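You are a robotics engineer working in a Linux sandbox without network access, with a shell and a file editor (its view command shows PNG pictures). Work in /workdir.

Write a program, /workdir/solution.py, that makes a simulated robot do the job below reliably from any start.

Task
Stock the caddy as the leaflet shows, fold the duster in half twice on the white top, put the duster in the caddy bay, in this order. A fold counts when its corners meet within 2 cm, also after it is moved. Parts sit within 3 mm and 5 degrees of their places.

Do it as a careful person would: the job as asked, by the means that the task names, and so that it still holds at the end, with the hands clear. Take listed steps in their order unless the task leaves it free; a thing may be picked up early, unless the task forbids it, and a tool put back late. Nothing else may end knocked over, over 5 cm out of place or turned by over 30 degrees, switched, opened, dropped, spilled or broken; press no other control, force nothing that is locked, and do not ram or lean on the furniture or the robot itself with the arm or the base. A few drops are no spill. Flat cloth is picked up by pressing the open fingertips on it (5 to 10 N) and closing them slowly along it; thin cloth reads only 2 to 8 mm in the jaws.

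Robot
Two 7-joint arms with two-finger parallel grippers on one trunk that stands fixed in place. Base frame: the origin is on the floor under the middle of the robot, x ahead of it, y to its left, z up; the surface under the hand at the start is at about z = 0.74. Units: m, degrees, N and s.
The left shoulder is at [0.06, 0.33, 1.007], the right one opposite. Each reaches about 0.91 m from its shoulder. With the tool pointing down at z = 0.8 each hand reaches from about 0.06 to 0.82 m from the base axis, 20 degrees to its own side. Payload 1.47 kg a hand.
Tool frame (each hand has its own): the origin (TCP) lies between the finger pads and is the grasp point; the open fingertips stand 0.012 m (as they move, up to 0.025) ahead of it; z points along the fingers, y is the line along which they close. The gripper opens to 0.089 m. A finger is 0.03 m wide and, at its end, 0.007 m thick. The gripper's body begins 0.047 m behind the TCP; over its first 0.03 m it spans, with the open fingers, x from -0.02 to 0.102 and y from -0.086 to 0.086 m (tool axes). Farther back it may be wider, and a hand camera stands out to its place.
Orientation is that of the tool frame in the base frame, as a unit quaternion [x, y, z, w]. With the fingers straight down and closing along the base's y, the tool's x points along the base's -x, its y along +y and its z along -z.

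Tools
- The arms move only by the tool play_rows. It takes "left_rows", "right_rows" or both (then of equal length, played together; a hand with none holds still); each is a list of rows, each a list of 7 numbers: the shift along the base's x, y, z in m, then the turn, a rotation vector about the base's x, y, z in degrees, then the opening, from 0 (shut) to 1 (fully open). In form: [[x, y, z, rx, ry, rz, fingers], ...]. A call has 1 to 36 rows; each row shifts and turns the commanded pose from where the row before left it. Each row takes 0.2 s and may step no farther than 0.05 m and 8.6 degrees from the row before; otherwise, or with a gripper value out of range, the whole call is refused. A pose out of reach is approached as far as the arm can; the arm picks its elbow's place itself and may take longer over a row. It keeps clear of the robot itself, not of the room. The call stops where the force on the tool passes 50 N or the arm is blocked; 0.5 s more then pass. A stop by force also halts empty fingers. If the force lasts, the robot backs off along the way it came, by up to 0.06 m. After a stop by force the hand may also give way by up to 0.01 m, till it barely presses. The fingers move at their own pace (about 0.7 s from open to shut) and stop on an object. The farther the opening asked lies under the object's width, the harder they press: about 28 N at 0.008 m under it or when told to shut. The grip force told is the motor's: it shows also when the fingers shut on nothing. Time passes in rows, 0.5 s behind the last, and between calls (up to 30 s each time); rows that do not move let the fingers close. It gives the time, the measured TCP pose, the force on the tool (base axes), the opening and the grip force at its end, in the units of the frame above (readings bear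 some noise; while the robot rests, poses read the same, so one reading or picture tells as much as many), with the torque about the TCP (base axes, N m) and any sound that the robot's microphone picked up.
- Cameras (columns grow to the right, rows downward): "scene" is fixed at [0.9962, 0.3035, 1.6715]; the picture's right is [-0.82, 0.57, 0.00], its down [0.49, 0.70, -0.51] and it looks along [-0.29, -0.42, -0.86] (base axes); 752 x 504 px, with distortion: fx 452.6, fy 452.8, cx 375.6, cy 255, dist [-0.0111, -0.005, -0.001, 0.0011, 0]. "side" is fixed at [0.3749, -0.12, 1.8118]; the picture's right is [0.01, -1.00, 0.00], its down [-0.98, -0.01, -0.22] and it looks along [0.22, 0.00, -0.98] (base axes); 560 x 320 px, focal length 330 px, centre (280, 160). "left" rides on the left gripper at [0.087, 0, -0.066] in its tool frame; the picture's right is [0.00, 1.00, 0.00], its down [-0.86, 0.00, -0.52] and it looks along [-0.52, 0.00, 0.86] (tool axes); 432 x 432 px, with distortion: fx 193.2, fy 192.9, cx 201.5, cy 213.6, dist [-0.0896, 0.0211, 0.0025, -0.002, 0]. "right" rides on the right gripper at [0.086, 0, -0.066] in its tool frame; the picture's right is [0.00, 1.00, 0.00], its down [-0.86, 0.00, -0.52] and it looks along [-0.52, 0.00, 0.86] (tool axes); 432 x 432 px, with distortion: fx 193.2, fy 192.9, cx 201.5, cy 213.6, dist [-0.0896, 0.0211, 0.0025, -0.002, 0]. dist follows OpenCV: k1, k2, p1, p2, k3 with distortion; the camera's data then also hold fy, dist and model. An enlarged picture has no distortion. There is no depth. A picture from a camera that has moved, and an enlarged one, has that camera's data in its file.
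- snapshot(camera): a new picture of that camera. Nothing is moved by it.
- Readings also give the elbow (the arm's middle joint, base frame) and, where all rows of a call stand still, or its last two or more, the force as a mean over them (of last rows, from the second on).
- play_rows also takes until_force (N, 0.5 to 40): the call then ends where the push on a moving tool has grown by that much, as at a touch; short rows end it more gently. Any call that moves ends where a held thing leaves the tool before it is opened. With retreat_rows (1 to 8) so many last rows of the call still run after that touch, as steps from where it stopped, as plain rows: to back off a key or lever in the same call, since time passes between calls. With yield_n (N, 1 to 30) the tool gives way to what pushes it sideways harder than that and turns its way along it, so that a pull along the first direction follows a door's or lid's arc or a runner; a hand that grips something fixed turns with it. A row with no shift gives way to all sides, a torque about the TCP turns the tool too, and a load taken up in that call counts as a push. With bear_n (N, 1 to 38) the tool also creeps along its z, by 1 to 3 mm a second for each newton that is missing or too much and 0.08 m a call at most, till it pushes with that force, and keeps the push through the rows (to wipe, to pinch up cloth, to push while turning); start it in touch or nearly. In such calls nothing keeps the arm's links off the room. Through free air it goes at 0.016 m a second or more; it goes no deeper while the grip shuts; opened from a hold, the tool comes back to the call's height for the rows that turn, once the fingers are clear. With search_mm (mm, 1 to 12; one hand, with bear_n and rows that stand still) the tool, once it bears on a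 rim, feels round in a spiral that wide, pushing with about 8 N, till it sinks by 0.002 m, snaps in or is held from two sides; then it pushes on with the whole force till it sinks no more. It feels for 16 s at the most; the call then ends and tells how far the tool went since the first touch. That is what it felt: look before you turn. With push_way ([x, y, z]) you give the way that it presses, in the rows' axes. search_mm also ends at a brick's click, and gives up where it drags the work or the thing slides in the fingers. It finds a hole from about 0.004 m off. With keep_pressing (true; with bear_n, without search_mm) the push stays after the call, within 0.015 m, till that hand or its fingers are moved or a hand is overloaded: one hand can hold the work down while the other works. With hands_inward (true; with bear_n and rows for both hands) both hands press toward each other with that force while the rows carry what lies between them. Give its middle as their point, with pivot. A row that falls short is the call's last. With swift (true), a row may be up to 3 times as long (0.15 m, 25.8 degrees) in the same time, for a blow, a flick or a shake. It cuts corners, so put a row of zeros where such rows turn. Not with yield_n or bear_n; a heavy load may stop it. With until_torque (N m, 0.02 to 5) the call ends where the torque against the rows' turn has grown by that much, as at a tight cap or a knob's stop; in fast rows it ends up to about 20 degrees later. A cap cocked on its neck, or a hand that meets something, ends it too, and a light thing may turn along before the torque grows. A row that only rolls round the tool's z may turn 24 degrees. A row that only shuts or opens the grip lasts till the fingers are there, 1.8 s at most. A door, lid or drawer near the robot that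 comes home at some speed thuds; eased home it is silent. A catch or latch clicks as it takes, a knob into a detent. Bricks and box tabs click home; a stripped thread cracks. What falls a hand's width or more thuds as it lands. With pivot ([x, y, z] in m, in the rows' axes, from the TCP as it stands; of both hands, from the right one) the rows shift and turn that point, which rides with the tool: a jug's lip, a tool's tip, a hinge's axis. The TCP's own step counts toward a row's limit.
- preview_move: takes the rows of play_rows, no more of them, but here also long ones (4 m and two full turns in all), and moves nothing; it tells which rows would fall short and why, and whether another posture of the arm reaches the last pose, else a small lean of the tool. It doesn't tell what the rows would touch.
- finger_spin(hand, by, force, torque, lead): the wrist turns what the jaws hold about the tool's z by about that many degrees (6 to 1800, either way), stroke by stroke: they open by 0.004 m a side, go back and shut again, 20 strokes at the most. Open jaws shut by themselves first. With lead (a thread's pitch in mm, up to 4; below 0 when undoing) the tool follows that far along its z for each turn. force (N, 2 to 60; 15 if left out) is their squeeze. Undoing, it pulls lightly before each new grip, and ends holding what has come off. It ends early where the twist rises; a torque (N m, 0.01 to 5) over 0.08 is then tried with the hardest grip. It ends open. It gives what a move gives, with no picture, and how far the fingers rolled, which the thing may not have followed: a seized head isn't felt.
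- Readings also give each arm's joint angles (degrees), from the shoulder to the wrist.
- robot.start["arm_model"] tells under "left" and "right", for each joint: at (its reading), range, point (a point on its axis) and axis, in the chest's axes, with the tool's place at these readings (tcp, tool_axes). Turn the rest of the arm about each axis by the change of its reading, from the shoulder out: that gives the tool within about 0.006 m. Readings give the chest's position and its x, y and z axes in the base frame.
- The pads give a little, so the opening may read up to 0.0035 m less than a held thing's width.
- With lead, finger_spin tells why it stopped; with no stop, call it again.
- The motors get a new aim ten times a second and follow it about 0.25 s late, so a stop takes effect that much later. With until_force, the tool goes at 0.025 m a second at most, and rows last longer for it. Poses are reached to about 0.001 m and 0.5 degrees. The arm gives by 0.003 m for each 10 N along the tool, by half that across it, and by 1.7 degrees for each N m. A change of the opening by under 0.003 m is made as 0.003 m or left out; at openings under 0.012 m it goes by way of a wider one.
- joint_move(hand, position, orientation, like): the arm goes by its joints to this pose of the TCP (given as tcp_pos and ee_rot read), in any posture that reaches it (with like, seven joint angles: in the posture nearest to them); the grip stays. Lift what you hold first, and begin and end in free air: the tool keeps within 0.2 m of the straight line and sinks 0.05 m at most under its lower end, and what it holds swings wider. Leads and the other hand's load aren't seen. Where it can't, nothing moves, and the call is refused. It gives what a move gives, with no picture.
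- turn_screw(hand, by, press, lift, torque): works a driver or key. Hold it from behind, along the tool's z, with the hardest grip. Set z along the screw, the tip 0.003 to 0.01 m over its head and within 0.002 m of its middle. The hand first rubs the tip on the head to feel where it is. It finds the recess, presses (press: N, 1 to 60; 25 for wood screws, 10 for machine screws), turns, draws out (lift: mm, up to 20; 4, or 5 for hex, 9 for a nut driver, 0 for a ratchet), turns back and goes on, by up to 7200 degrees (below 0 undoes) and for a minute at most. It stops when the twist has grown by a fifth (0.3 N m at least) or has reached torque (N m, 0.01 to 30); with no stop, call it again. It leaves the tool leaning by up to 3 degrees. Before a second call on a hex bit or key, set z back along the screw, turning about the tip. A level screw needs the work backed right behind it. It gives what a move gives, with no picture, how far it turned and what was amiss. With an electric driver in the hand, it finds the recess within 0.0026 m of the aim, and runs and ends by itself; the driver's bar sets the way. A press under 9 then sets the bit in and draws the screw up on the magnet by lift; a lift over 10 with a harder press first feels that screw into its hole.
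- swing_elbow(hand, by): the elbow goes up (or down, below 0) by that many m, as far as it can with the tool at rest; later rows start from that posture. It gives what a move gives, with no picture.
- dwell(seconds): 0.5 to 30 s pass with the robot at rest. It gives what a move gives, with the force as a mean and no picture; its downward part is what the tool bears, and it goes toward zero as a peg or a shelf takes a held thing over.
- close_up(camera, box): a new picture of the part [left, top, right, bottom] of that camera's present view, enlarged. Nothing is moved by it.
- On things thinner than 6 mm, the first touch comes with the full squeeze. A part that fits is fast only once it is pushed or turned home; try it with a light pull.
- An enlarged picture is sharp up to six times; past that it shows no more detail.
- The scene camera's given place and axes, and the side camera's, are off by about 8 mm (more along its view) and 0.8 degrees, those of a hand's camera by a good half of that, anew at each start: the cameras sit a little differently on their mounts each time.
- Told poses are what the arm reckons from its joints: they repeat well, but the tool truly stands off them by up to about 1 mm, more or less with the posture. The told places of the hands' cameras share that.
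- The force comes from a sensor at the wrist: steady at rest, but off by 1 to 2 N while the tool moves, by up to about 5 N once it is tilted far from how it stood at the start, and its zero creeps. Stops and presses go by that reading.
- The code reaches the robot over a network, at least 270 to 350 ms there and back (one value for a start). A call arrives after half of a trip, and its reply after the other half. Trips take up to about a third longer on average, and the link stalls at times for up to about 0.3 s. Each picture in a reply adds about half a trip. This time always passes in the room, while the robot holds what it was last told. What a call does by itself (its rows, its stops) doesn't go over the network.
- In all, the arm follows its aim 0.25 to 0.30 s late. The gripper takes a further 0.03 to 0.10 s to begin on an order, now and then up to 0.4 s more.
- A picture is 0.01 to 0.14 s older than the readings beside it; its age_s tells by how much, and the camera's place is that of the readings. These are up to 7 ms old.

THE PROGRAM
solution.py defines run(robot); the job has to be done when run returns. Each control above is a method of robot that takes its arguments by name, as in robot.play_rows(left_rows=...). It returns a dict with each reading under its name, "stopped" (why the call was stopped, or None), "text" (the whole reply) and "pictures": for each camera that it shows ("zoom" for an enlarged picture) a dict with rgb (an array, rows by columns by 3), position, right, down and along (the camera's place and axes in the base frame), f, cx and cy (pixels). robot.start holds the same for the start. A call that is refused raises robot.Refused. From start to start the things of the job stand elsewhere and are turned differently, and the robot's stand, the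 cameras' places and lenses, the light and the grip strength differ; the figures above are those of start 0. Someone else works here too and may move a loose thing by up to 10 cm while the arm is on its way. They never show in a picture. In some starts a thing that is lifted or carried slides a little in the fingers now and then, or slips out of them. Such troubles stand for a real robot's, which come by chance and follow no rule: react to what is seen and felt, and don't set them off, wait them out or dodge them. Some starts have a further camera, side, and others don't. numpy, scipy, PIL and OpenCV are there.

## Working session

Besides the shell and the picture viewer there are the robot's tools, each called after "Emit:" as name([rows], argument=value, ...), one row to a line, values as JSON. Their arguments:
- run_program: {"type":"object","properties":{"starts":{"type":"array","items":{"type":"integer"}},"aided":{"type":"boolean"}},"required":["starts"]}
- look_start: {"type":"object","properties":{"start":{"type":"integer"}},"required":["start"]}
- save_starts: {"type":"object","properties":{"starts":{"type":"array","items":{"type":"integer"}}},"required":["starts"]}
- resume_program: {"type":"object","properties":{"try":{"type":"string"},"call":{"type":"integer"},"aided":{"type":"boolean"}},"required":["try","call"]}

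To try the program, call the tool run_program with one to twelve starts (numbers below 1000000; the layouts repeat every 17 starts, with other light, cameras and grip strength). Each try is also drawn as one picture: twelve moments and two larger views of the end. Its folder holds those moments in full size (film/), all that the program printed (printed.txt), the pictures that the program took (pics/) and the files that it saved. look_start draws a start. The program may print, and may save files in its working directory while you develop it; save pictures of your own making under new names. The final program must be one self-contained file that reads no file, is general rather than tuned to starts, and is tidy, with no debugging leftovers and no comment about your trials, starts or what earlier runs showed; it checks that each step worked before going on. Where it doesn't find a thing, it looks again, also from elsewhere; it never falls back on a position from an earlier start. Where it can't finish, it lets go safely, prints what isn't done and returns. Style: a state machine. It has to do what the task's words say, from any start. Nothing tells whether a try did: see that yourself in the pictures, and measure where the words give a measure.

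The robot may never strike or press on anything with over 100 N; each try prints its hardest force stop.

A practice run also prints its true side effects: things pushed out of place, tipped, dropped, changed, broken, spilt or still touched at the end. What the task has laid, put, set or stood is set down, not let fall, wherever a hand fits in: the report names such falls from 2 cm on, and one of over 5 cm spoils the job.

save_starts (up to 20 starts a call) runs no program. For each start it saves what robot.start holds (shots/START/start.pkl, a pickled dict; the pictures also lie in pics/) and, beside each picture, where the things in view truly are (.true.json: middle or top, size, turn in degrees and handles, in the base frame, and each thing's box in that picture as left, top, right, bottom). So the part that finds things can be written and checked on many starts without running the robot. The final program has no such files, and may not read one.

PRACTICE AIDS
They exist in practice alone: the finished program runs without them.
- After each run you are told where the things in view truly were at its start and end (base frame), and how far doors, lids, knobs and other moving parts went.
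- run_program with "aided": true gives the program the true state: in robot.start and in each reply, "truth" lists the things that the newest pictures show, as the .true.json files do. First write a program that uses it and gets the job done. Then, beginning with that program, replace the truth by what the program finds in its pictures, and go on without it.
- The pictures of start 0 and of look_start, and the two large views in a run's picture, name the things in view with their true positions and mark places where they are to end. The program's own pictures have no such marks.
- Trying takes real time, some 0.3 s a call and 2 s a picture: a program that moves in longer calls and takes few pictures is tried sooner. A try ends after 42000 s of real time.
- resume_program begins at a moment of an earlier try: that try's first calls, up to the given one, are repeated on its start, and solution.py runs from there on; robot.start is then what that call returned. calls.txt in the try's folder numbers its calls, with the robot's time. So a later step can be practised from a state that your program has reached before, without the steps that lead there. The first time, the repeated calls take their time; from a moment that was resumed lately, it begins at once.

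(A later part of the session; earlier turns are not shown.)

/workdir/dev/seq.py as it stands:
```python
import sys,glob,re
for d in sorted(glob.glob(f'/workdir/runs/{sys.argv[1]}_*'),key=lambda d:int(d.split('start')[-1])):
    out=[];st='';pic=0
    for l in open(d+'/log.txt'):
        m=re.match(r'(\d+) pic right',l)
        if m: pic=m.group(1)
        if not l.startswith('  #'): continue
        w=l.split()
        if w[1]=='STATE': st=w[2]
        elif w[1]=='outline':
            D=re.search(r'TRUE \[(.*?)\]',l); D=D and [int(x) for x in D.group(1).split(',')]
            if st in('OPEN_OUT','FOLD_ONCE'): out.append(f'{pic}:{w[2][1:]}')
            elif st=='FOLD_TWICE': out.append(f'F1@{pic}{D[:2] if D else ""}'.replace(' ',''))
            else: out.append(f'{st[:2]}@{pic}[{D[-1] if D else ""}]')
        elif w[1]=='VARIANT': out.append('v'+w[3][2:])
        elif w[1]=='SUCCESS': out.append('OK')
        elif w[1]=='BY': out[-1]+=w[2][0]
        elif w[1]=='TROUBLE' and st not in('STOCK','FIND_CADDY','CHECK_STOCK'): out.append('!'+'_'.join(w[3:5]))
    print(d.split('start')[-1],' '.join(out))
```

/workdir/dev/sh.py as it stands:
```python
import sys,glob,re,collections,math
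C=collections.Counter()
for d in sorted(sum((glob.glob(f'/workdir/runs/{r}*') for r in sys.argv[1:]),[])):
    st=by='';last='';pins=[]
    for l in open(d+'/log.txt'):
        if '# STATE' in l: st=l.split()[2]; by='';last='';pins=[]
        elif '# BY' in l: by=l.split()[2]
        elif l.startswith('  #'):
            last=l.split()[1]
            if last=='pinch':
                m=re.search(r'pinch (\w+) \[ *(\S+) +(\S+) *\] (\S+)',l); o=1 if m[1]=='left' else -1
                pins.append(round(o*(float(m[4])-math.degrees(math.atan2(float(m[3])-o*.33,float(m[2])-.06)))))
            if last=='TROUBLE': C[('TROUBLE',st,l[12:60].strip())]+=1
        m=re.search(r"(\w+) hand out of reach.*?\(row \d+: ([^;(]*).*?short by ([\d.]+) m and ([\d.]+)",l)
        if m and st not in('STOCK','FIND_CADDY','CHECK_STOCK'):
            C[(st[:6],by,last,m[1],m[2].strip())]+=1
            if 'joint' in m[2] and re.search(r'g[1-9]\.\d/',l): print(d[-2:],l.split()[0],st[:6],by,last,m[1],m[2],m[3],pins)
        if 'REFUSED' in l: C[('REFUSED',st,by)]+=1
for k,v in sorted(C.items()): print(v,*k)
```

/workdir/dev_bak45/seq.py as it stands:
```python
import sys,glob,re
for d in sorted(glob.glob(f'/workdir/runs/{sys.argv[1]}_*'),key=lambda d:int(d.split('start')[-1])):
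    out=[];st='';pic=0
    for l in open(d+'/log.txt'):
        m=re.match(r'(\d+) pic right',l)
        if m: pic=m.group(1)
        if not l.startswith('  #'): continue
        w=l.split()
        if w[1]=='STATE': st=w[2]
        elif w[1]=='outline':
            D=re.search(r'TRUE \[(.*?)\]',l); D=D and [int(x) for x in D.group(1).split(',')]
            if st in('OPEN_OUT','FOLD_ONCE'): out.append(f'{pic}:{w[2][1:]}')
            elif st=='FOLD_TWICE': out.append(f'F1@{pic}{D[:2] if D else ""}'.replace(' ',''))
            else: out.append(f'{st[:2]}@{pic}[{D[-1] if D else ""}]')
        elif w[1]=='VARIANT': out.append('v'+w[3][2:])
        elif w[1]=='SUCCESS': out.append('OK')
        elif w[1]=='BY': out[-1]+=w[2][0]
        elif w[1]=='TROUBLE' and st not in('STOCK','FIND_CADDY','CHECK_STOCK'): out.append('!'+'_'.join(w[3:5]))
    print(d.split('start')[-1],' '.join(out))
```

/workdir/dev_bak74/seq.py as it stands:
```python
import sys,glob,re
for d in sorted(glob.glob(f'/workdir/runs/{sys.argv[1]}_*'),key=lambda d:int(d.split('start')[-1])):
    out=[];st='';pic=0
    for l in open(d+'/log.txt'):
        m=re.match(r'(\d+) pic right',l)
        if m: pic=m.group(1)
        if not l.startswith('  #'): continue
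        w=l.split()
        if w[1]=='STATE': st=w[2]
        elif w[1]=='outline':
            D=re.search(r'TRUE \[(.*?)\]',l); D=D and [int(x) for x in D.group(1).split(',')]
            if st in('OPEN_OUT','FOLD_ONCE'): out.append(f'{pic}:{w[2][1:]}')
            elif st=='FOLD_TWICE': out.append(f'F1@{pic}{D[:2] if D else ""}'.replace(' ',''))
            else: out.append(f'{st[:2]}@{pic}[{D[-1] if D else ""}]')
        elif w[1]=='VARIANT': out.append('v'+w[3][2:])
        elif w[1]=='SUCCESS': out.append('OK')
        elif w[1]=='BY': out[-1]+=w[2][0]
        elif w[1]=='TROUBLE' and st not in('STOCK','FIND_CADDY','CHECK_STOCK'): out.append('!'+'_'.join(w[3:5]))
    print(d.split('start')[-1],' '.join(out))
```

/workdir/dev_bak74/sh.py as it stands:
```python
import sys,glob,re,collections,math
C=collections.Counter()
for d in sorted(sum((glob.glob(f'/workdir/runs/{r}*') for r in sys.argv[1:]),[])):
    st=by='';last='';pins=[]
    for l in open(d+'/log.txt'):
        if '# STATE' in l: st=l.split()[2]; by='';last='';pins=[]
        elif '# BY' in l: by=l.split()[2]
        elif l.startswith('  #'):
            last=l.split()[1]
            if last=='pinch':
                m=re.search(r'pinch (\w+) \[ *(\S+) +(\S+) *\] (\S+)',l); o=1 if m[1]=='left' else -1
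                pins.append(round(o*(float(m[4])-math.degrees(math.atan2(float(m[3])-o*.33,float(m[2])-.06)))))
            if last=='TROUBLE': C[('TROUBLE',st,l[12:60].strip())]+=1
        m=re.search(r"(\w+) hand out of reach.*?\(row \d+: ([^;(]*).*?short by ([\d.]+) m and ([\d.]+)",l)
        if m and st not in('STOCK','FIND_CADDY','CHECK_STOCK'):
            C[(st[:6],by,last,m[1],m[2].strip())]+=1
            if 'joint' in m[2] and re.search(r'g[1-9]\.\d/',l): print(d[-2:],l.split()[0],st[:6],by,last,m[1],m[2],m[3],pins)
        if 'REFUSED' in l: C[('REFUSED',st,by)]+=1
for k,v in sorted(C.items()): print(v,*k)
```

```bash
cd /workdir/dev; python3 seq.py 074 | cut -c1-700; cat > f4.py <<'EOF'
import sys,glob,re,numpy as np
for d in sorted(sum((glob.glob(f'/workdir/runs/{r}*') for r in sys.argv[1:]),[])):
    out=None;st='';n=0
    for l in list(open(d+'/log.txt'))+['  # BY END']:
        if l[:1].isdigit(): n=int(l.split()[0])
        if not l.startswith('  #'): continue
        w=l.split(); m=re.search(r'TRUE (\[[^]]*\])',l); D=m and eval(m[1])
        if w[1]=='STATE':
            st=w[2]
            if st=='FOLD_TWICE': out=[d[-2:],n]
        elif out is not None:
            if w[1]=='outline': out.append(f'F1{D[:2]}' if st=='FOLD_TWICE' else f'{st[:2]}@{n}:{D and D[-1]}')
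            elif w[1]=='gaps' and len(eval(l[8:]))==2: out.append('g%.1f/%.1f'%tuple(1e3*np.array(eval(l[8:]))))
            elif w[1] in('towed','took'): out.append(f'{w[1]}{D and D[:2]}{D[-1] if w[1]=="towed" else ""}')
            elif w[1] in('hanging','over'): out.append(f'{w[1][:4]}{D and D[-1]}')
            elif w[1]=='TROUBLE': out.append('!'+'_'.join(w[3:6]))
            elif w[1]=='SUCCESS': out.append('OK')
            elif w[1]=='BY' or w[1]=='tips': print(*[str(x).replace(' ','') for x in out]); out=None
EOF
python3 f4.py 074; python3 sh.py 074
```

```text
54 219:.21D 249:.55D 280:.79E 300:.79 F1@319[4,6] ST@349[12] ST@366[12] CH@385[17] OK 395:.28D 413:.36D 444:.47P 466:.78E 486:.79 F1@505[2,5] ST@535[10] ST@552[9] CH@571[82] OK 581:.26D 596:.29D 626:.66E 646:.79 F1@665[5,10] ST@695[10] ST@712[9] CH@731[10] OK 741:.26D 756:.24D 776:.33D 807:.2D 838:.4D 869:.53D 910:.5D
55 189:.21D 223:.55D 254:.43D 275:.32D 306:.66E 326:.8 F1@345[6,20] ST@375[25] ST@392[26] CH@411[151] OK 421:.27D 436:.21D 456:.24D 477:.29D 508:.33D 539:.48D 570:.56P 592:.39D 623:.67E 643:.79 F1@662[8,9] ST@692[13] ST@709[21] CH@728[26]D 745:.21D 763:.3D
56 181:.21D 201:.33D 232:.76E 252:.78 F1@271[6,6] ST@301[14] ST@318[18] CH@337[17] OK 347:.27D 362:.24D 392:.44D 433:.47D 464:.36D 495:.61E 515:.77D !slipped_out 534:.62D 575:.63E 595:.77 F1@614[5,9] ST@644[193]D 675:.28D 696:.24D 717:.3D 738:.34D
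57 196:.21D 216:.25D 237:.28D 258:.24D 289:.68E 309:.79 F1@328[5,6] ST@358[16] ST@375[16] CH@394[18] OK 404:.27D 419:.24D 439:.21D 460:.34D 491:.8E 511:.79 F1@530[2,6] ST@560[27] ST@577[26] CH@596[156] OK 606:.25D 621:.31D 651:.6P !pose_was 667:.6D 708:.48D 739:.71E 759:.78 F1@778[8,8] ST@808[10] ST@825[14] CH@844[155] OK
58 252:.21D 272:.29D 293:.26D 314:.27D 355:.55D 386:.59D 417:.37D 448:.67E 468:.79 F1@487[4,7] ST@517[16] ST@534[16] CH@553[16] OK 563:.26D 583:.29D 614:.45D 655:.75E 675:.78 F1@694[4,9] ST@724[50]D 745:.21D 776:.69E 796:.8 F1@815[8,9] ST@845[27] ST@862[26] CH@881[140] OK
59 194:.21D 224:.76E 244:.78 F1@263[1,16] ST@293[17] ST@310[21] CH@329[163] OK 339:.26D 355:.19D 385:.66E 405:.77 F1@424[3,9] ST@454[11] ST@471[16] CH@490[137] OK 500:.25D 515:.25D 545:.34D 576:.39D 597:.31D 628:.7E 648:.78E 668:.79 F1@687[8,13] ST@717[48] ST@734[56] CH@753[170] OK 763:.25D 778:.26D 798:.26D 819:.32D 850:.42D
60 181:.21D 201:.32D 232:.91D 263:.61P 288:.73E 313:.7 F1@332[2,8] ST@362[19] ST@378[19] CH@397[20]D 413:.25D 433:.34D 454:.47D 475:.4D 506:.61D 537:.38D 568:.54P 590:.4D 621:.35D 652:.31D 673:.32D
61 179:.21D 199:.27D 220:.25D 241:.28D 272:.64D 303:.59P 325:.44D 356:.76E 376:.78 F1@395[3,5] !fingers_did 427:.43D 448:.28D 475:.28D 505:.71E 525:.72D 561:.34D 582:.23D 603:.33D 634:.27D
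62 250:.21D 270:.39D 291:.41D 326:.85E 346:.79 F1@365[3,6] ST@395[12] ST@411[17] CH@430[11] OK 440:.26D 455:.25D 479:.31D 510:.73P 537:.83E 557:.79 F1@576[4,8] ST@606[48] ST@623[46] ST@631[43] CH@650[43] OK 660:.28D 675:.22D 695:.27D 716:.33D 747:.32D 778:.4D 809:.33D 830:.3D
63 179:.21D 209:.57P 231:.79E 251:.75 F1@270[7,8] ST@300[12] ST@317[13] CH@336[183] OK 346:.26D 361:.24D 381:.21D 402:.3D 433:.76E 453:.79 F1@472[8,8] ST@502[52]D 533:.25D 554:.27D 575:.38D 596:.27D 627:.56D 658:.83D 679:.34D 710:.27D
64 184:.21D 214:.68D 245:.57P 267:.82E 287:.81 F1@306[5,5] ST@336[15] ST@353[14] CH@372[172] OK 382:.26D 397:.3D 437:.6P 459:.78D 490:.49P 512:.81E 532:.79 F1@551[4,9] ST@581[23] ST@598[23] CH@617[19] OK 627:.28D 643:.33D 673:.52P 698:.69D 729:.52D 760:.75E 780:.68D
65 205:.21D 235:.65P 257:.83E 277:.79 F1@296[5,16] ST@326[20] ST@343[19] CH@362[29] OK 372:.28D 387:.31D 417:.57D 448:.54D 479:.7E 499:.78 F1@518[7,10] ST@548[19] ST@565[20] CH@584[15] OK 594:.26D 609:.13D 639:.9E 659:.78 F1@678[10,20] ST@708[49]D 733:.24D 764:.49P 786:.4D 827:.78E 847:.81 F1@866[6,18] ST@896[42]D
54 317 F1[4,6] towed[4,6]296 g4.1/4.3 took[3,6] hang16 ST@349:12 ST@366:12 g6.5/14.0 over32 CH@385:17 OK OP@395:17
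54 503 F1[2,5] towed[2,6]289 g4.1/4.9 took[2,6] hang10 ST@535:10 ST@552:9 g14.9/14.9 over27 CH@571:82 OK OP@581:82
54 663 F1[5,10] towed[4,10]291 g3.5/4.3 took[2,10] hang13 ST@695:10 ST@712:9 g12.4/14.9 over26 CH@731:10 OK OP@741:10
55 343 F1[6,20] towed[5,20]280 g3.1/4.7 took[2,30] hang33 ST@375:25 ST@392:26 g3.9/3.9 over189 CH@411:151 OK OP@421:151
55 660 F1[8,9] towed[8,9]292 g3.9/4.7 took[8,9] hang23 ST@692:13 ST@709:21 g15.2/6.6 over37 CH@728:26
56 269 F1[6,6] towed[7,7]299 g7.0/4.5 took[6,7] hang24 ST@301:14 ST@318:18 g14.7/6.4 over26 CH@337:17 OK OP@347:17
56 612 F1[5,9] towed[6,9]311 g2.6/11.2 took[5,13] hang182 ST@644:193
57 326 F1[5,6] towed[5,6]303 g3.3/7.9 took[7,13] hang24 ST@358:16 ST@375:16 g6.4/14.1 over25 CH@394:18 OK OP@404:18
57 528 F1[2,6] towed[3,6]299 g4.0/4.8 took[9,18] hang25 ST@560:27 ST@577:26 g14.7/8.8 over17 CH@596:156 OK OP@606:156
57 776 F1[8,8] towed[7,8]300 g3.5/4.4 took[7,7] hang24 ST@808:10 ST@825:14 g15.2/14.3 over190 CH@844:155 OK
58 485 F1[4,7] towed[4,8]298 g4.8/4.0 took[4,9] hang17 ST@517:16 ST@534:16 g15.2/4.4 over19 CH@553:16 OK OP@563:16
58 692 F1[4,9] towed[5,9]303 g2.4/3.6 took[4,9] hang49 ST@724:50
58 813 F1[8,9] towed[6,7]300 g4.0/3.6 took[16,20] hang29 ST@845:27 ST@862:26 g4.8/8.0 over31 CH@881:140 OK
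59 261 F1[1,16] towed[2,16]296 g4.8/7.3 took[12,17] hang19 ST@293:17 ST@310:21 g14.8/14.3 over206 CH@329:163 OK OP@339:163
59 422 F1[3,9] towed[2,9]290 g3.9/4.8 took[2,8] hang22 ST@454:11 ST@471:16 g14.3/13.7 over186 CH@490:137 OK OP@500:137
59 685 F1[8,13] towed[7,13]294 g3.6/4.5 took[5,13] hang48 ST@717:48 ST@734:56 g13.2/12.9 over187 CH@753:170 OK OP@763:170
60 330 F1[2,8] towed[2,5]296 g2.7/4.4 took[10,17] hang24 ST@362:19 ST@378:19 g6.8/5.2 over23 CH@397:20
61 393 F1[3,5] towed[5,6]310 g2.5/3.2 took[5,20] !fingers_did_not OP@427:291
62 363 F1[3,6] towed[2,6]291 g3.6/6.0 took[3,5] hang26 ST@395:12 ST@411:17 g15.6/4.8 over17 CH@430:11 OK OP@440:11
62 574 F1[4,8] towed[5,7]297 g5.6/4.8 took[5,18] hang52 ST@606:48 ST@623:46 ST@631:43 g4.0/8.4 over36 CH@650:43 OK OP@660:43
63 268 F1[7,8] towed[4,8]293 g3.6/4.3 took[3,8] hang21 ST@300:12 ST@317:13 g15.1/12.5 over200 CH@336:183 OK OP@346:183
63 470 F1[8,8] towed[8,8]297 g2.9/4.1 took[8,17] hang65 ST@502:52
64 304 F1[5,5] towed[3,5]286 g4.0/4.3 took[4,7] hang13 ST@336:15 ST@353:14 g14.9/14.9 over206 CH@372:172 OK OP@382:172
64 549 F1[4,9] towed[2,8]292 g3.7/5.9 took[7,18] hang25 ST@581:23 ST@598:23 g14.9/4.3 over26 CH@617:19 OK OP@627:19
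65 294 F1[5,16] towed[5,16]299 g4.4/4.0 took[5,15] hang16 ST@326:20 ST@343:19 g6.1/14.1 over31 CH@362:29 OK OP@372:29
65 516 F1[7,10] towed[8,10]298 g4.0/4.8 took[7,9] hang20 ST@548:19 ST@565:20 g4.8/6.3 over22 CH@584:15 OK OP@594:15
65 676 F1[10,20] towed[10,21]300 g2.7/6.3 took[22,26] hang50 ST@708:49
65 864 F1[6,18] towed[5,17]301 g6.3/7.1 took[6,25] hang52 ST@896:42
16 FOLD_O  hanging right the arm is stretched
1 FOLD_O PAIR TROUBLE right the arm is stretched
4 FOLD_O PAIR gaps right the arm is stretched
5 FOLD_O PAIR tips right the arm is stretched
15 FOLD_T  hanging left the arm is stretched
2 OPEN_O DRAW gaps right the arm is stretched
1 REFUSED FOLD_ONCE PAIR
5 STOW  over right joint 7 at its end
1 TROUBLE FOLD_ONCE a pose was not reached
1 TROUBLE FOLD_ONCE something slipped out of the fingers
1 TROUBLE FOLD_TWICE the fingers did not get hold of both layers
1 TROUBLE STOCK a part was no longer where it had been seen
2 TROUBLE STOCK something slipped out of the fingers
3 TROUBLE STOCK the caddy was no longer where it had been seen
1 TROUBLE STOCK the fingers did not close on the part
```

```bash
cd /workdir/dev && wc -l *.py | tail -50 && cat go gx mk && cat r1.py
```

```text
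   204 rig.py
    19 seq.py
    19 sh.py
    10 shots.py
   508 stock.py
    14 sw.py
    52 t1.py
    13 t10.py
    27 t2.py
    10 t20.py
     9 t21.py
     8 t22.py
    13 t3.py
    10 t4.py
    22 t5.py
    19 t6.py
    18 t7.py
    15 t8.py
    17 t9.py
     6 tc.py
     7 tc2.py
    18 tk.py
    17 x1.py
    20 x10.py
    17 x11.py
    18 x12.py
    13 x13.py
    13 x14.py
    15 x15.py
    14 x16.py
    18 x17.py
    17 x18.py
    12 x19.py
    19 x2.py
   101 x20.py
   115 x21.py
   101 x22.py
    86 x23.py
    14 x24.py
    18 x25.py
    14 x26.py
    18 x27.py
    20 x3.py
    15 x4.py
    19 x5.py
    16 x6.py
    15 x7.py
    21 x8.py
    23 x9.py
  3780 total
#!/bin/bash
# go start call STATE limit
cd /workdir/dev; echo "RESUME = ($1, $2, '$3'); LIMIT = ${4:-8}; AGAIN = ${5:-0}" > r0.py
./mk base.py cam.py caddy.py parts.py rig.py stock.py cloth.py fold.py main.py dbg.py res.py r0.py r1.py
#!/bin/bash
# gx run call STATE file
cd /workdir/dev; echo "RESUME = ('$1', $2, '$3'); LIMIT = ${5:-8}; AGAIN = 0" > r0.py
./mk base.py cam.py caddy.py parts.py rig.py stock.py cloth.py fold.py main.py dbg.py res.py r0.py r1.py $4
#!/bin/bash
cd /workdir/dev; cat "$@" > ../solution.py; python3 -m py_compile ../solution.py && date

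_note = note
def note(*a):
    if a and a[0] in ('hanging', 'over bay', 'outline', 'tail', 'towed', 'took') and DBG.get('truth'):
        rig = DBG['rig']
        if a[0] in ('hanging', 'over bay'):
            rig.call('snapshot', camera='scene')
        elif a[0] in ('towed', 'took'):
            rig.look('right', around([0.56, 0.05, 0.75], 0.09))
        d = duster()
        if d:
            c = np.array(d['own_corners']); D = sorted(round(1e3 * math.dist(p, q)) for p, q in itertools.combinations(c, 2))
            a = a + ('TRUE', D) + (np.round(1e3 * (c - [0.4965, 0, 0.74])).astype(int).tolist(),)
    _note(*a)
_init = Folder.__init__
def init(self, bench):
    _init(self, bench); self.dice = np.random.default_rng(int(bench.rig.lens['right']['rgb'].sum()) + int(bench.rig.state['time_s']))
Folder.__init__ = init
import random
def variant(name, values):
    v = random.SystemRandom().choice(values); note('VARIANT', name, v); return v
def corners_meet(self, box, *corners):
    f = self.folder
    for ahead, aside in corners:
        a, b = ahead * heading(box.yaw), aside * f.out * heading(box.yaw + 90)
        corner = box.middle + a * box.size[0] / 2 + b * box.size[1] / 2
        for way, steep in ((a + b, 38),) if self.state is State.FOLD_TWICE else ((a + b, 46), (a + b, 34), (a + b, 18)):
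            try:
                f.corner_view(corner, bearing_of(way), steep)
                note('CORNER', self.state.name, corner[:2].round(4).tolist(), round(bearing_of(a + b), 1), round(bearing_of(way)), steep)
            except Trouble as t:
                note('cornerfail', t)
    f.bench.park(f.other); f.bench.park(f.main)
    return True
Job.corners_meet = corners_meet
_check_bay = Job.check_bay
def check_bay(self):
    nxt = _check_bay(self)
    if nxt is State.DONE:
        note('SUCCESS'); print('in bay', self.rig.state['time_s'])
        if AGAIN and self.openings < self.OPENINGS - 3: self.lays = 9; return State.OPEN_OUT
    return nxt
Job.check_bay = check_bay
_check_stock = Job.check_stock
def check_stock(self):
    nxt = _check_stock(self)
    return State.DONE if nxt is State.OPEN_OUT and AGAIN < 0 else nxt
Job.check_stock = check_stock
def run(robot):
    import glob
    job = Job.__new__(Job)
    if robot.start.get('time_s', 0) > 1:
        start, first, state = RESUME
        DBG['first'] = first
        rig, b = resumed(robot, start); DBG['cloth'] = False; DBG['rig'] = rig
        b.front = (0.4965, 0.0)
        job.rig, job.bench, job.stocker, job.folder = rig, b, Stocker(b), Folder(b)
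        job.state = State[state]; job.setbacks = job.openings = job.repeats = job.lays = 0; job.by_edge = False
    else:
        pickle.dump(dict(robot.start), open('start.pkl', 'wb'))
        job = Job(robot)
    job.OPENINGS = LIMIT
    try:
        job.run()
    except Exception:
        note(traceback.format_exc()); print('CRASH')
```

```bash
cd /workdir/dev && cat fold.py
```

```text
# ---------------------------------------------------------------- handling the duster

PINCH_AHEAD, TOW = 0.022, 0.028
ONE_LAYER, TWO_LAYERS = 0.0014, 0.0032
LOW_POSTURE = [70, 15, -35, 165, 12, -57, 108]


class Pair:
    """Both hands as one body, placed by the point midway between their fingertips, a yaw and a forward lean."""

    def __init__(self, rig):
        self.rig = rig
        left, right = self.tips()
        self.middle, self.half = (left + right) / 2, math.dist(left[:2], right[:2]) / 2
        self.yaw, self.lean = wrap(bearing_of(left - right) - 90), 0.0
        self.axes = {side: turn([0, 0, -self.yaw]) @ rig.axes(side) for side in SIDES}

    def tips(self):
        return [self.rig.pos(side) + PINCH_AHEAD * self.rig.axes(side)[:, 2] for side in SIDES]

    def splay(self, left, right):
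        """From the next move on, the cameras face outward and the fingers lean inward by these angles."""
        self.axes = {"left": tool_axes(90, -left), "right": tool_axes(-90, -right)}

    def upright(self):
        """From the next move on, the fingers point straight down but for the pair's lean, with the cameras not facing inward."""
        for side, out in OUTWARD.items():
            outward = 90 + wrap(out * bearing_of(self.axes[side][:, 0]) - 90)
            self.axes[side] = tool_axes(out * np.clip(outward, 0, 90))

    def pose(self, side, middle, yaw, lean):
        axes = turn([0, 0, yaw]) @ turn([0, -lean, 0]) @ self.axes[side]
        return middle + OUTWARD[side] * self.half * heading(yaw + 90) - PINCH_AHEAD * axes[:, 2], axes

    def go(self, *way, **options):
        """Goes through (middle, yaw, lean) waypoints, turning in small steps so that the hands keep their distance."""
        steps = []
        for middle, yaw, lean in way:
            count = max(1, math.ceil(abs(yaw - self.yaw) / 8))
            steps += zip(*(np.linspace(a, b, count + 1)[1:] for a, b in ((self.middle, middle), (self.yaw, yaw), (self.lean, lean))))
            self.middle, self.yaw, self.lean = middle, yaw, lean
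        return self.rig.move(**{side: [self.pose(side, *step) for step in steps] for side in SIDES}, **options)

    def carry(self, *way, **options):
        stopped = self.go(*way, **options)
        if min(self.rig.gap(side) for side in SIDES) < 0.001:
            raise Slip("the duster slipped out of the fingers")
        if stopped and stopped != SHORT:
            raise Trouble("the hands were stopped on their way")

    def stretch(self, half):
        """Parts the hands until the cloth between them is just taut."""
        self.half = half
        self.go((self.middle, self.yaw, self.lean), until_force=2)
        self.half = math.dist(*self.tips()) / 2 - 0.004


class Folder:
    """Opens the duster out, folds it and puts it in the bay."""

    def __init__(self, bench):
        self.bench, self.rig = bench, bench.rig
        self.main = bench.hand
        self.other = "left" if self.main == "right" else "right"
        self.out = OUTWARD[self.other]
        self.square_on = -math.degrees(math.atan(bench.front[1]))
        self.centre = bench.caddy.origin[1] + 0.395 * self.out
        self.seen_at = self.centre + 0.1 * self.out
        self.disturbed, self.spurned, self.dice = False, np.zeros(3), np.random.default_rng(0)

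    def place(self, depth, aside, height):
        """A point by its distance behind the top's edge, from the work's centre line away from the caddy, and over the top."""
        y = self.centre + aside * self.out
        return np.array([self.bench.front[0] + self.bench.front[1] * y + depth, y, self.bench.top + height])

    def holds(self, side):
        return self.rig.asked[side] < 0.001 < self.rig.gap(side)

    def view(self, depth, y):
        eye = at_height(self.place(depth, (y - self.centre) * self.out, 0), self.bench.top + 0.34)
        corners = at_height(eye, self.bench.top) + [[0.33, 0.27, 0], [-0.12, -0.27, 0]]
        return self.bench.look_down(eye, 0, corners)

    def seen_from(self):
        """The y at which the camera is as nearly over the duster as it gets beside the other hand."""
        return self.out * min(self.seen_at * self.out, self.centre * self.out + 0.12)

    def look(self, thickness=0.003):
        """The duster's outline, from more places if the first view does not show all of it."""
        views = []
        for depth, y in ((0.05, self.seen_from()), (0.16, self.centre + 0.12 * self.out), (0.0, self.centre - 0.1 * self.out),
                         (0.1, self.bench.caddy.origin[1])):
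            views.append(self.view(depth, y))
            outline = Outline(views, self.bench.top + thickness)
            if outline.area and outline.whole:
                break
        if not outline.area:
            raise Trouble("the duster was not found")
        note("outline", round(outline.area / SQUARE ** 2, 2), outline.whole, outline.middle[:2])
        self.seen_at = outline.middle[1]
        return outline

    def look_closer(self, outline):
        """Adds a view from above the duster's far side, which trims off what only seems to be covered by raised folds."""
        view = self.view(min(self.bench.inland(outline.rim).max() - 0.04, 0.26), self.seen_from())
        closer = Outline(outline.views + [view], outline.level)
        return closer if closer.area else outline

    def corner_view(self, corner, yaw, steepest=38):
        """A close view of a corner from beyond it, where the edges of its layers face the camera."""
        corner = at_height(corner, self.bench.top)
        side, idle = (self.other, self.main)[::1 if (corner[1] - self.centre) * self.out > -0.03 else -1]
        poses = [eye_pose(corner + 0.2 * turn(angle * heading(yaw + 90)) @ UP, yaw, 26 - angle) for angle in range(steepest, -30, -4)]
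        self.bench.park(idle)
        self.bench.travel(*next((pose for pose in poses if self.rig.slack(side, *pose) > 0.005), poses[-1]), FULL_GAP, side)
        return self.rig.look(side, around(corner - 0.015 * heading(yaw), 0.06))

    def touch_pose(self, place, yaw, lean, gap):
        """The pose in which the open fingertips stand on the top around a place."""
        axes = tool_axes(yaw, lean)
        corner = -0.014 * np.clip(lean / 11.5, -1, 1)
        return at_height(place, self.bench.top) - axes @ [corner, 0, tip_length(gap)], axes

    def reach(self, side, place, yaw, leans=(0, 8, -8, 16, -16, 25, -25, 35, -35)):
        """A pinch at this place as (place, yaw, lean), as upright as the arm allows. None if it cannot be made."""
        if place is None or self.bench.inland(place) < 0.012 or abs(yaw - self.rig.azimuth(side, place)) > 172:
            return None
        if self.bench.caddy.distance(place) < 0.045 and not self.bench.caddy.in_bay(place, 0.05):
            return None
        for lean in leans:
            tcp, axes = self.touch_pose(place, yaw, lean, 0.05)
            if min(self.rig.slack(side, tcp + up * UP, axes) for up in (0, 0.09)) > 0.004:
                return place, yaw, lean
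        return None

    def hover(self, side, spot, gap):
        tcp, axes = self.touch_pose(*spot, gap)
        self.bench.travel(tcp + 0.08 * UP, axes, gap, side)

    def approach(self, outline, spots, gap, agreement):
        """Brings the open fingers over their spots and makes sure that the duster still lies there as it was seen."""
        if not self.holds(self.other):
            self.bench.park(self.other)
        if self.main in spots:
            self.hover(self.main, spots[self.main], gap)
        else:
            self.bench.park(self.main)
        if self.other in spots:
            self.hover(self.other, spots[self.other], gap)
        for side, spot in spots.items():
            found = outline.agreement(self.rig.look(side), spot[0])
            note("pinch", side, spot[0][:2], spot[1], spot[2], found)
            if found < agreement:
                raise Trouble("the duster was no longer where it had been seen")

    def press_and_close(self, spots, gap, flat=True):
        """Presses the open fingertips on the cloth, closes them along it and lifts them a little."""
        rig = self.rig
        poses = {side: self.touch_pose(*spot, gap) for side, spot in spots.items()}
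        way = {side: [(tcp + 0.008 * UP, axes)] for side, (tcp, axes) in poses.items()}
        if rig.move(**way, speed=0.1, **({} if flat else dict(until_force=7))):
            for side in spots:
                rig.go(side, *way[side], until_force=7)
        rig.move(**{side: [(None,)] for side in spots}, least=3, bear_n=8, push_way=DOWN)
        with contextlib.suppress(Slip):
            rig.move(**{side: [(None, None, 0.0)] for side in spots}, least=5, settle=2, bear_n=8, push_way=DOWN)
            rig.move(**{side: [(rig.pos(side) + 0.008 * UP,)] for side in spots}, settle=4)
        note("gaps", [rig.gap(side) for side in spots])

    def pinch(self, outline, spots, gap, flat=True):
        """Takes hold of the duster at these spots; a hand that misses tries again, wider."""
        rig = self.rig
        self.approach(outline, spots, gap, 0.85 if flat else 0.6)
        for wider in (0.0, 0.008, 0.016):
            if wider:
                rig.move(**{side: [(rig.pos(side) + 0.012 * UP, None, gap + wider)] for side in spots}, least=3)
                places = {side: outline.foothold(place, heading(yaw + 90), gap + wider, 0.006) for side, (place, yaw, _) in spots.items()}
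                spots = {side: spot if places[side] is None else (places[side], *spot[1:]) for side, spot in spots.items()}
            self.press_and_close(spots, gap + wider, flat)
            spots = {side: spot for side, spot in spots.items() if rig.gap(side) < ONE_LAYER}
            if not spots:
                self.disturbed = True
                return
        raise Trouble("the fingers did not get hold of the duster")

    def release(self, sides, gap, back=0.0):
        """Opens the fingers, draws them back along their length and parks the hands."""
        rig = self.rig
        rig.move(**{side: [(None, None, gap)] for side in sides}, least=4)
        clear = {side: rig.pos(side) - back * rig.axes(side)[:, 2] for side in sides}
        rig.move(**{side: [(p,), (p + 0.08 * UP,)] for side, p in clear.items()}, speed=0.09)
        for side in sides:
            self.bench.park(side, over_top=True)

    def set_down(self, pair, way, speed, gap, back=0.0):
        """Carries the duster to its place and lets go of it there, but nowhere else."""
        pair.carry(*way, speed=speed)
        if math.dist(np.mean(pair.tips(), axis=0), pair.middle) > 0.02:
            raise Trouble("the hands did not get to where the duster is laid")
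        self.release(SIDES, gap, back)

    def trail(self, side):
        """Lets the duster hang from one hand and draws it out along the top, away from the caddy."""
        rig, high = self.rig, (self.place(0.11, -0.13, 0.45), tool_axes(self.square_on, 45))
        end, lean = (self.place(0.15, 0.32, 0.04), 10) if side == self.other else (self.place(0.15, 0.12, 0.04), 35)
        lifted = at_height(rig.pos(side), max(rig.pos(side)[2], self.bench.top + 0.19))
        if rig.go(side, (lifted, tool_axes(rig.azimuth(side, lifted), 30)), high, speed=0.16, settle=3):
            self.bench.travel(*high, side=side)
        way = (end + [0, -0.06 * self.out, 0.025], tool_axes(rig.azimuth(side, end), lean)), (end,)
        if rig.go(side, *way, speed=0.13):
            self.bench.travel(end, way[0][1], side=side)
        self.seen_at = self.centre + 0.06 * self.out

    def put_down(self):
        """Lays whatever is held of the duster on the free part of the top, by one hand, and clears the hands away."""
        keepers = [side for side in (self.other, self.main) if self.holds(side) and self.disturbed][:1]
        for side in SIDES:
            if side not in keepers:
                self.release([side], max(self.rig.asked[side], 0.04))
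        for side in keepers:
            with contextlib.suppress(Slip):
                self.trail(side)
            self.release([side], 0.05)

    def tip_spots(self, outline, side, tip):
        """The ways in which a hand can pinch a tip, as (merit, spot), the best first."""
        found = []
        for yaw in OUTWARD[side] * np.arange(-60, 121, 15):
            closing = heading(yaw + 90)
            spot = self.reach(side, outline.foothold(tip.point, closing, 0.046, 0.006), yaw)
            if spot:
                deepest = max(math.dist(tip.point, spot[0] + s * closing) for s in (0.023, -0.023))
                found.append((tip.merit - 8 * max(deepest - 0.055, 0) - 0.3 * max(0.7 - abs(closing @ tip.way), 0)
                              - 0.002 * abs(spot[2]) - 0.0005 * abs(yaw - 50 * OUTWARD[side]), spot))
        return sorted(found, key=lambda way: -way[0])

    def hands_fit(self, *poses):
        """Whether two hands and their wrists keep clear of each other."""
        hands = [tcp + hand_points(0.06) @ axes.T for tcp, axes in poses]
        wrists = [tcp - np.linspace(0.1, 0.25, 4)[:, None] * axes[:, 2] for tcp, axes in poses]
        return all(np.linalg.norm(a[:, None] - b, axis=-1).min() > room for (a, b), room in ((hands, 0.05), (wrists, 0.15)))

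    def tips_of(self, outline, whim):
        """The outline's tips; `whim` brings chance into their merits, so that a failed choice is not repeated for ever."""
        tips = [tip._replace(merit=tip.merit + whim * self.dice.normal()) for tip in outline.tips()]
        note("tips", [(t.point[:2].round(3).tolist(), round(float(t.merit), 2)) for t in tips])
        return tips

    def pair_spots(self, outline, whim):
        """Pinches on two clean tips that lie about as far apart as two corners do, or None."""
        tips = self.tips_of(outline, whim)
        ways = [[(tip, *way) for tip in tips for way in self.tip_spots(outline, side, tip)[:5] if way[0] > 0.62] for side in SIDES]
        pairs = [(merit_a + merit_b, left, right) for (a, merit_a, left), (b, merit_b, right) in itertools.product(*ways)
                 if 0.17 < math.dist(a.point, b.point) < 1.1 * SQUARE and unit(left[0] - right[0])[1] > 0.35]
        for _, *spots in sorted(pairs, key=lambda pair: -pair[0]):
            if self.hands_fit(*(self.touch_pose(*spot, 0.05) for spot in spots)):
                return dict(zip(SIDES, spots))
        return None

    def draw_out(self, outline, whim):
        """Lets the duster hang by one tip and draws it out along the top, away from the caddy. Gives the holding hand."""
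        rig, tips = self.rig, self.tips_of(outline, whim) + [Tip(outline.middle, heading(90), -1.0)]
        ways = sorted(((merit - 0.5 * (side == self.main) - 0.4 * (math.dist(tip.point, self.spurned) < 0.08), side, spot)
                       for side in SIDES for tip in tips for merit, spot in self.tip_spots(outline, side, tip)[:1]),
                      key=lambda way: -way[0])
        self.spurned = np.zeros(3)
        if not ways:
            raise Trouble("the duster lies out of reach")
        _, side, spot = ways[0]
        self.pinch(outline, {side: spot}, 0.046, flat=False)
        if rig.gap(side) > TWO_LAYERS and len(ways) > 1 and ways[1][0] > 0.5:
            self.release([side], 0.046)
            _, side, spot = ways[1]
            self.pinch(outline, {side: spot}, 0.046, flat=False)
        self.trail(side)
        if not self.holds(side):
            raise Slip("the duster slipped out of the fingers")
        return side

    def take_second_tip(self, whim, anyway):
        """With one tip held and the rest drawn out, pinches a tip at the side. Tells whether that was worth doing.

        Held by a free corner, the duster reaches nearly as far as its diagonal, to the opposite corner."""
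        outline = Outline([self.view(0.05, self.seen_at)], self.bench.top + 0.006)
        if not outline.area:
            raise Trouble("the duster was not found")
        holding = self.rig.pos(self.other), self.rig.axes(self.other)
        held = at_height(holding[0], 0.0)
        tail = max(outline.rim, key=lambda point: math.dist(point, held))
        note("tail", tail[:2], math.dist(tail, held))
        if math.dist(tail, held) < SQUARE - 0.008 and not anyway:
            self.spurned = held
            return False
        opposite = np.interp(math.dist(tail, held), (0.29, 0.35), (0.0, 0.7))
        ways = [(merit - opposite * (math.dist(tip.point, tail) < 0.06) - 3 * max(0.24 - math.dist(tip.point, held), 0), spot)
                for tip in self.tips_of(outline, whim) if math.dist(tip.point, held) > 0.17
                for merit, spot in self.tip_spots(outline, self.main, tip)]
        for _, spot in sorted(ways, key=lambda way: -way[0]):
            if self.hands_fit(holding, self.touch_pose(*spot, 0.05)):
                self.pinch(outline, {self.main: spot}, 0.046, flat=False)
                return True
        raise Trouble("no second tip of the duster could be reached")

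    def edge_spots(self, outline, edge, depth, inset):
        """Pinches for both hands at the ends of a line that runs `depth` within an edge. None if out of reach."""
        along = edge.along * np.sign(edge.along[1])
        middle = edge.middle + depth * edge.inward
        low, high = outline.span(middle, along)
        spots = {"left": self.reach("left", middle + (high - inset) * along, bearing_of(along)),
                 "right": self.reach("right", middle + (low + inset) * along, bearing_of(-along))}
        return spots if all(spots.values()) and along[1] > 0.3 else None

    def lay_flat(self, shift, depth):
        """Hangs the duster from both hands before the top's edge and draws it over that edge, that far onto the top."""
        pair, yaw = Pair(self.rig), self.square_on
        pair.half = max(pair.half - 0.012, 0.08)
        pair.carry((pair.middle + 0.05 * UP, pair.yaw, 0), speed=0.12)
        pair.upright()
        pair.carry((self.place(0.076, shift / 2, 0.375), yaw, 45), speed=0.15)
        pair.stretch(0.24)
        note("stretched", pair.half * 2)
        aside = pair.half - 0.16 + shift
        pair.carry((self.place(-0.035, aside, 0.32), yaw, 30), (self.place(-0.042, aside, 0.16), yaw, 10), speed=0.13)
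        self.set_down(pair, [(self.place(0.088, aside, 0.068), yaw, 10), (self.place(depth - 0.007, aside, 0.024), yaw, 25),
                             (self.place(depth, aside, 0.014), yaw, 25)], 0.1, 0.04)
        self.seen_at = self.place(0, aside, 0)[1]

    def fold(self, aside, height):
        """Lifts the pinched middle line, hangs the halves before the top's edge and draws them over it, taut and even."""
        pair, yaw = Pair(self.rig), self.square_on
        pair.half -= 0.001
        lifted = at_height(pair.middle - 0.03 * heading(yaw), self.bench.top + 0.185)
        lean = 20 * (abs(pair.yaw - yaw) < 45)
        pair.carry((pair.middle + 0.03 * UP, pair.yaw, 0), (lifted, pair.yaw, lean), speed=0.08)
        pair.carry((self.place(0.06, aside, 0.185), yaw, lean), (self.place(-0.035, aside, 0.18), yaw, 20),
                   (self.place(-0.04, aside, 0.1), yaw, 10), speed=0.08, spin=25)
        note("hanging")
        end = self.place(SQUARE / 2 - 0.008, aside, height)
        lean = next((lean for lean in range(-15, 20, 5)
                     if min(self.rig.slack(side, *pair.pose(side, end + 0.01 * UP, yaw, lean)) for side in SIDES) > 0.005), 20)
        way = (self.place(0.035, aside, 0.05), yaw, lean / 2), (end + [-0.007, 0, 0.008], yaw, lean), (end, yaw, lean)
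        self.set_down(pair, way, 0.07, 0.03, 0.035)
        self.seen_at = end[1]

    def cross_spots(self, box):
        """Grips at both ends of the halved duster's short middle line. None if out of reach."""
        way = heading(box.yaw)
        crest = box.middle + box.size[0] / 2 * way
        spots = {self.other: self.reach(self.other, crest - 0.013 * way, box.yaw, (0,)),
                 self.main: (crest - (SQUARE / 2 - 0.014) * way, box.yaw, LEAN)}
        return spots if all(spots.values()) else None

    def pinch_both_layers(self, outline, spots):
        """Pinches the fold and tows it a little, which raises a ridge in both layers, and takes that ridge at the open edges."""
        rig, far, near = self.rig, self.other, self.main
        self.approach(outline, spots, 0.044, 0.85)
        self.press_and_close({far: spots[far]}, 0.044)
        if self.holds(far):
            self.disturbed, start, tow = True, rig.pos(far) + 0.012 * UP, TOW * heading(spots[far][1])
            rig.go(far, (start,), (start + tow,), speed=0.05, settle=2)
            note("towed")
            tcp = self.touch_pose(*spots[near], 0.02)[0] + tow
            if not rig.go(near, (tcp + 0.05 * UP,), (tcp + 0.009 * UP,), speed=0.08):
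                rig.go(near, (None, None, 0.0), least=5, settle=2)
        note("gaps", [rig.gap(side) for side in spots])
        note("took")
        if not (self.holds(far) and self.holds(near) and rig.gap(near) > TWO_LAYERS):
            self.release(SIDES, 0.045)
            raise Trouble("the fingers did not get hold of both layers")

    def shove(self, outline, box, yaw, twist, shift):
        """Presses the open fingertips on the folded duster and turns and slides it on the top."""
        rig, side, gap = self.rig, self.main, 0.08
        spot = self.reach(side, box.middle, yaw, (0,))
        if not spot:
            raise Trouble("the folded duster lies out of reach")
        self.bench.park(self.other)
        self.hover(side, spot, gap)
        if outline.agreement(rig.look(side), box.middle) < 0.85:
            raise Trouble("the duster was no longer where it had been seen")
        rig.go(side, (self.touch_pose(*spot, gap)[0] + 0.01 * UP,), speed=0.1)
        rig.go(side, (None,), least=3, bear_n=5, push_way=DOWN)
        self.disturbed, start = True, rig.pos(side)
        way = [(start + t * shift, tool_axes(yaw + t * twist)) for t in (0.5, 1.0)]
        stopped = rig.go(side, *way, speed=0.05, spin=25, bear_n=5, push_way=DOWN)
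        rig.go(side, (rig.pos(side) + 0.015 * UP, None, FULL_GAP), (rig.pos(side) + 0.09 * UP,))
        if stopped:
            raise Trouble("the duster could not be shifted")

    def take_overhang(self, box):
        """Takes the edges that stand out over the top's edge by their faces, with both hands. Gives the pair."""
        rig, yaw = self.rig, self.square_on
        aside = (box.middle[1] - self.centre) * self.out
        for side in SIDES:
            self.bench.park(side)
        pair = Pair(rig)
        pair.splay(*(20, 12)[::self.out])
        rig.move(**{side: [(None, None, 0.07)] for side in SIDES})
        pair.half = 0.13
        for side in SIDES:
            rig.swing(side, *pair.pose(side, self.place(-0.02, aside, 0.15), yaw, 60), LOW_POSTURE)
        pair.half, pair.yaw = 0.065, yaw
        for depth, height in ((-0.026, 0.07), (-0.026, -0.005), (-0.008, -0.003)):
            if pair.go((self.place(depth, aside, height), yaw, 65), speed=0.1):
                raise Trouble("the hands did not get to the top's edge")
        self.disturbed = True
        rig.move(**{side: [(rig.pos(side) + 0.006 * UP, None, 0.045)] for side in SIDES}, least=3)
        rig.move(**{side: [(None, None, 0.0)] for side in SIDES}, least=6, settle=2)
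        note("gaps", [rig.gap(side) for side in SIDES])
        if min(rig.gap(side) for side in SIDES) < TWO_LAYERS:
            self.disturbed = False
            raise Trouble("the fingers did not get hold of all layers")
        pair.carry((self.place(0.003, aside, 0.04), yaw, 65), (self.place(0.083, aside, 0.14), yaw, 65),
                   (self.place(0.12, aside, 0.2), yaw, 65), speed=0.08)
        return pair

    def lay_in_bay(self, pair):
        """Carries the hanging duster over the bay and lays it in from the far wall toward the near one."""
        caddy = self.bench.caddy

        def over_bay(ahead, height, lean):
            return caddy.world([Caddy.BAY_MIDDLE + ahead, 0.01 * self.out, height - Caddy.BLOCK]), caddy.yaw, lean

        pair.splay(*(32, 3)[::self.out])
        pair.carry(over_bay(0.06, 0.2, 65), speed=0.1, settle=2)
        note("over bay")
        self.set_down(pair, [over_bay(0.06, 0.145, 65), over_bay(-0.018, 0.055, 48), over_bay(-0.047, 0.027, 28)], 0.06, 0.022, 0.06)
        self.seen_at = caddy.origin[1]
```

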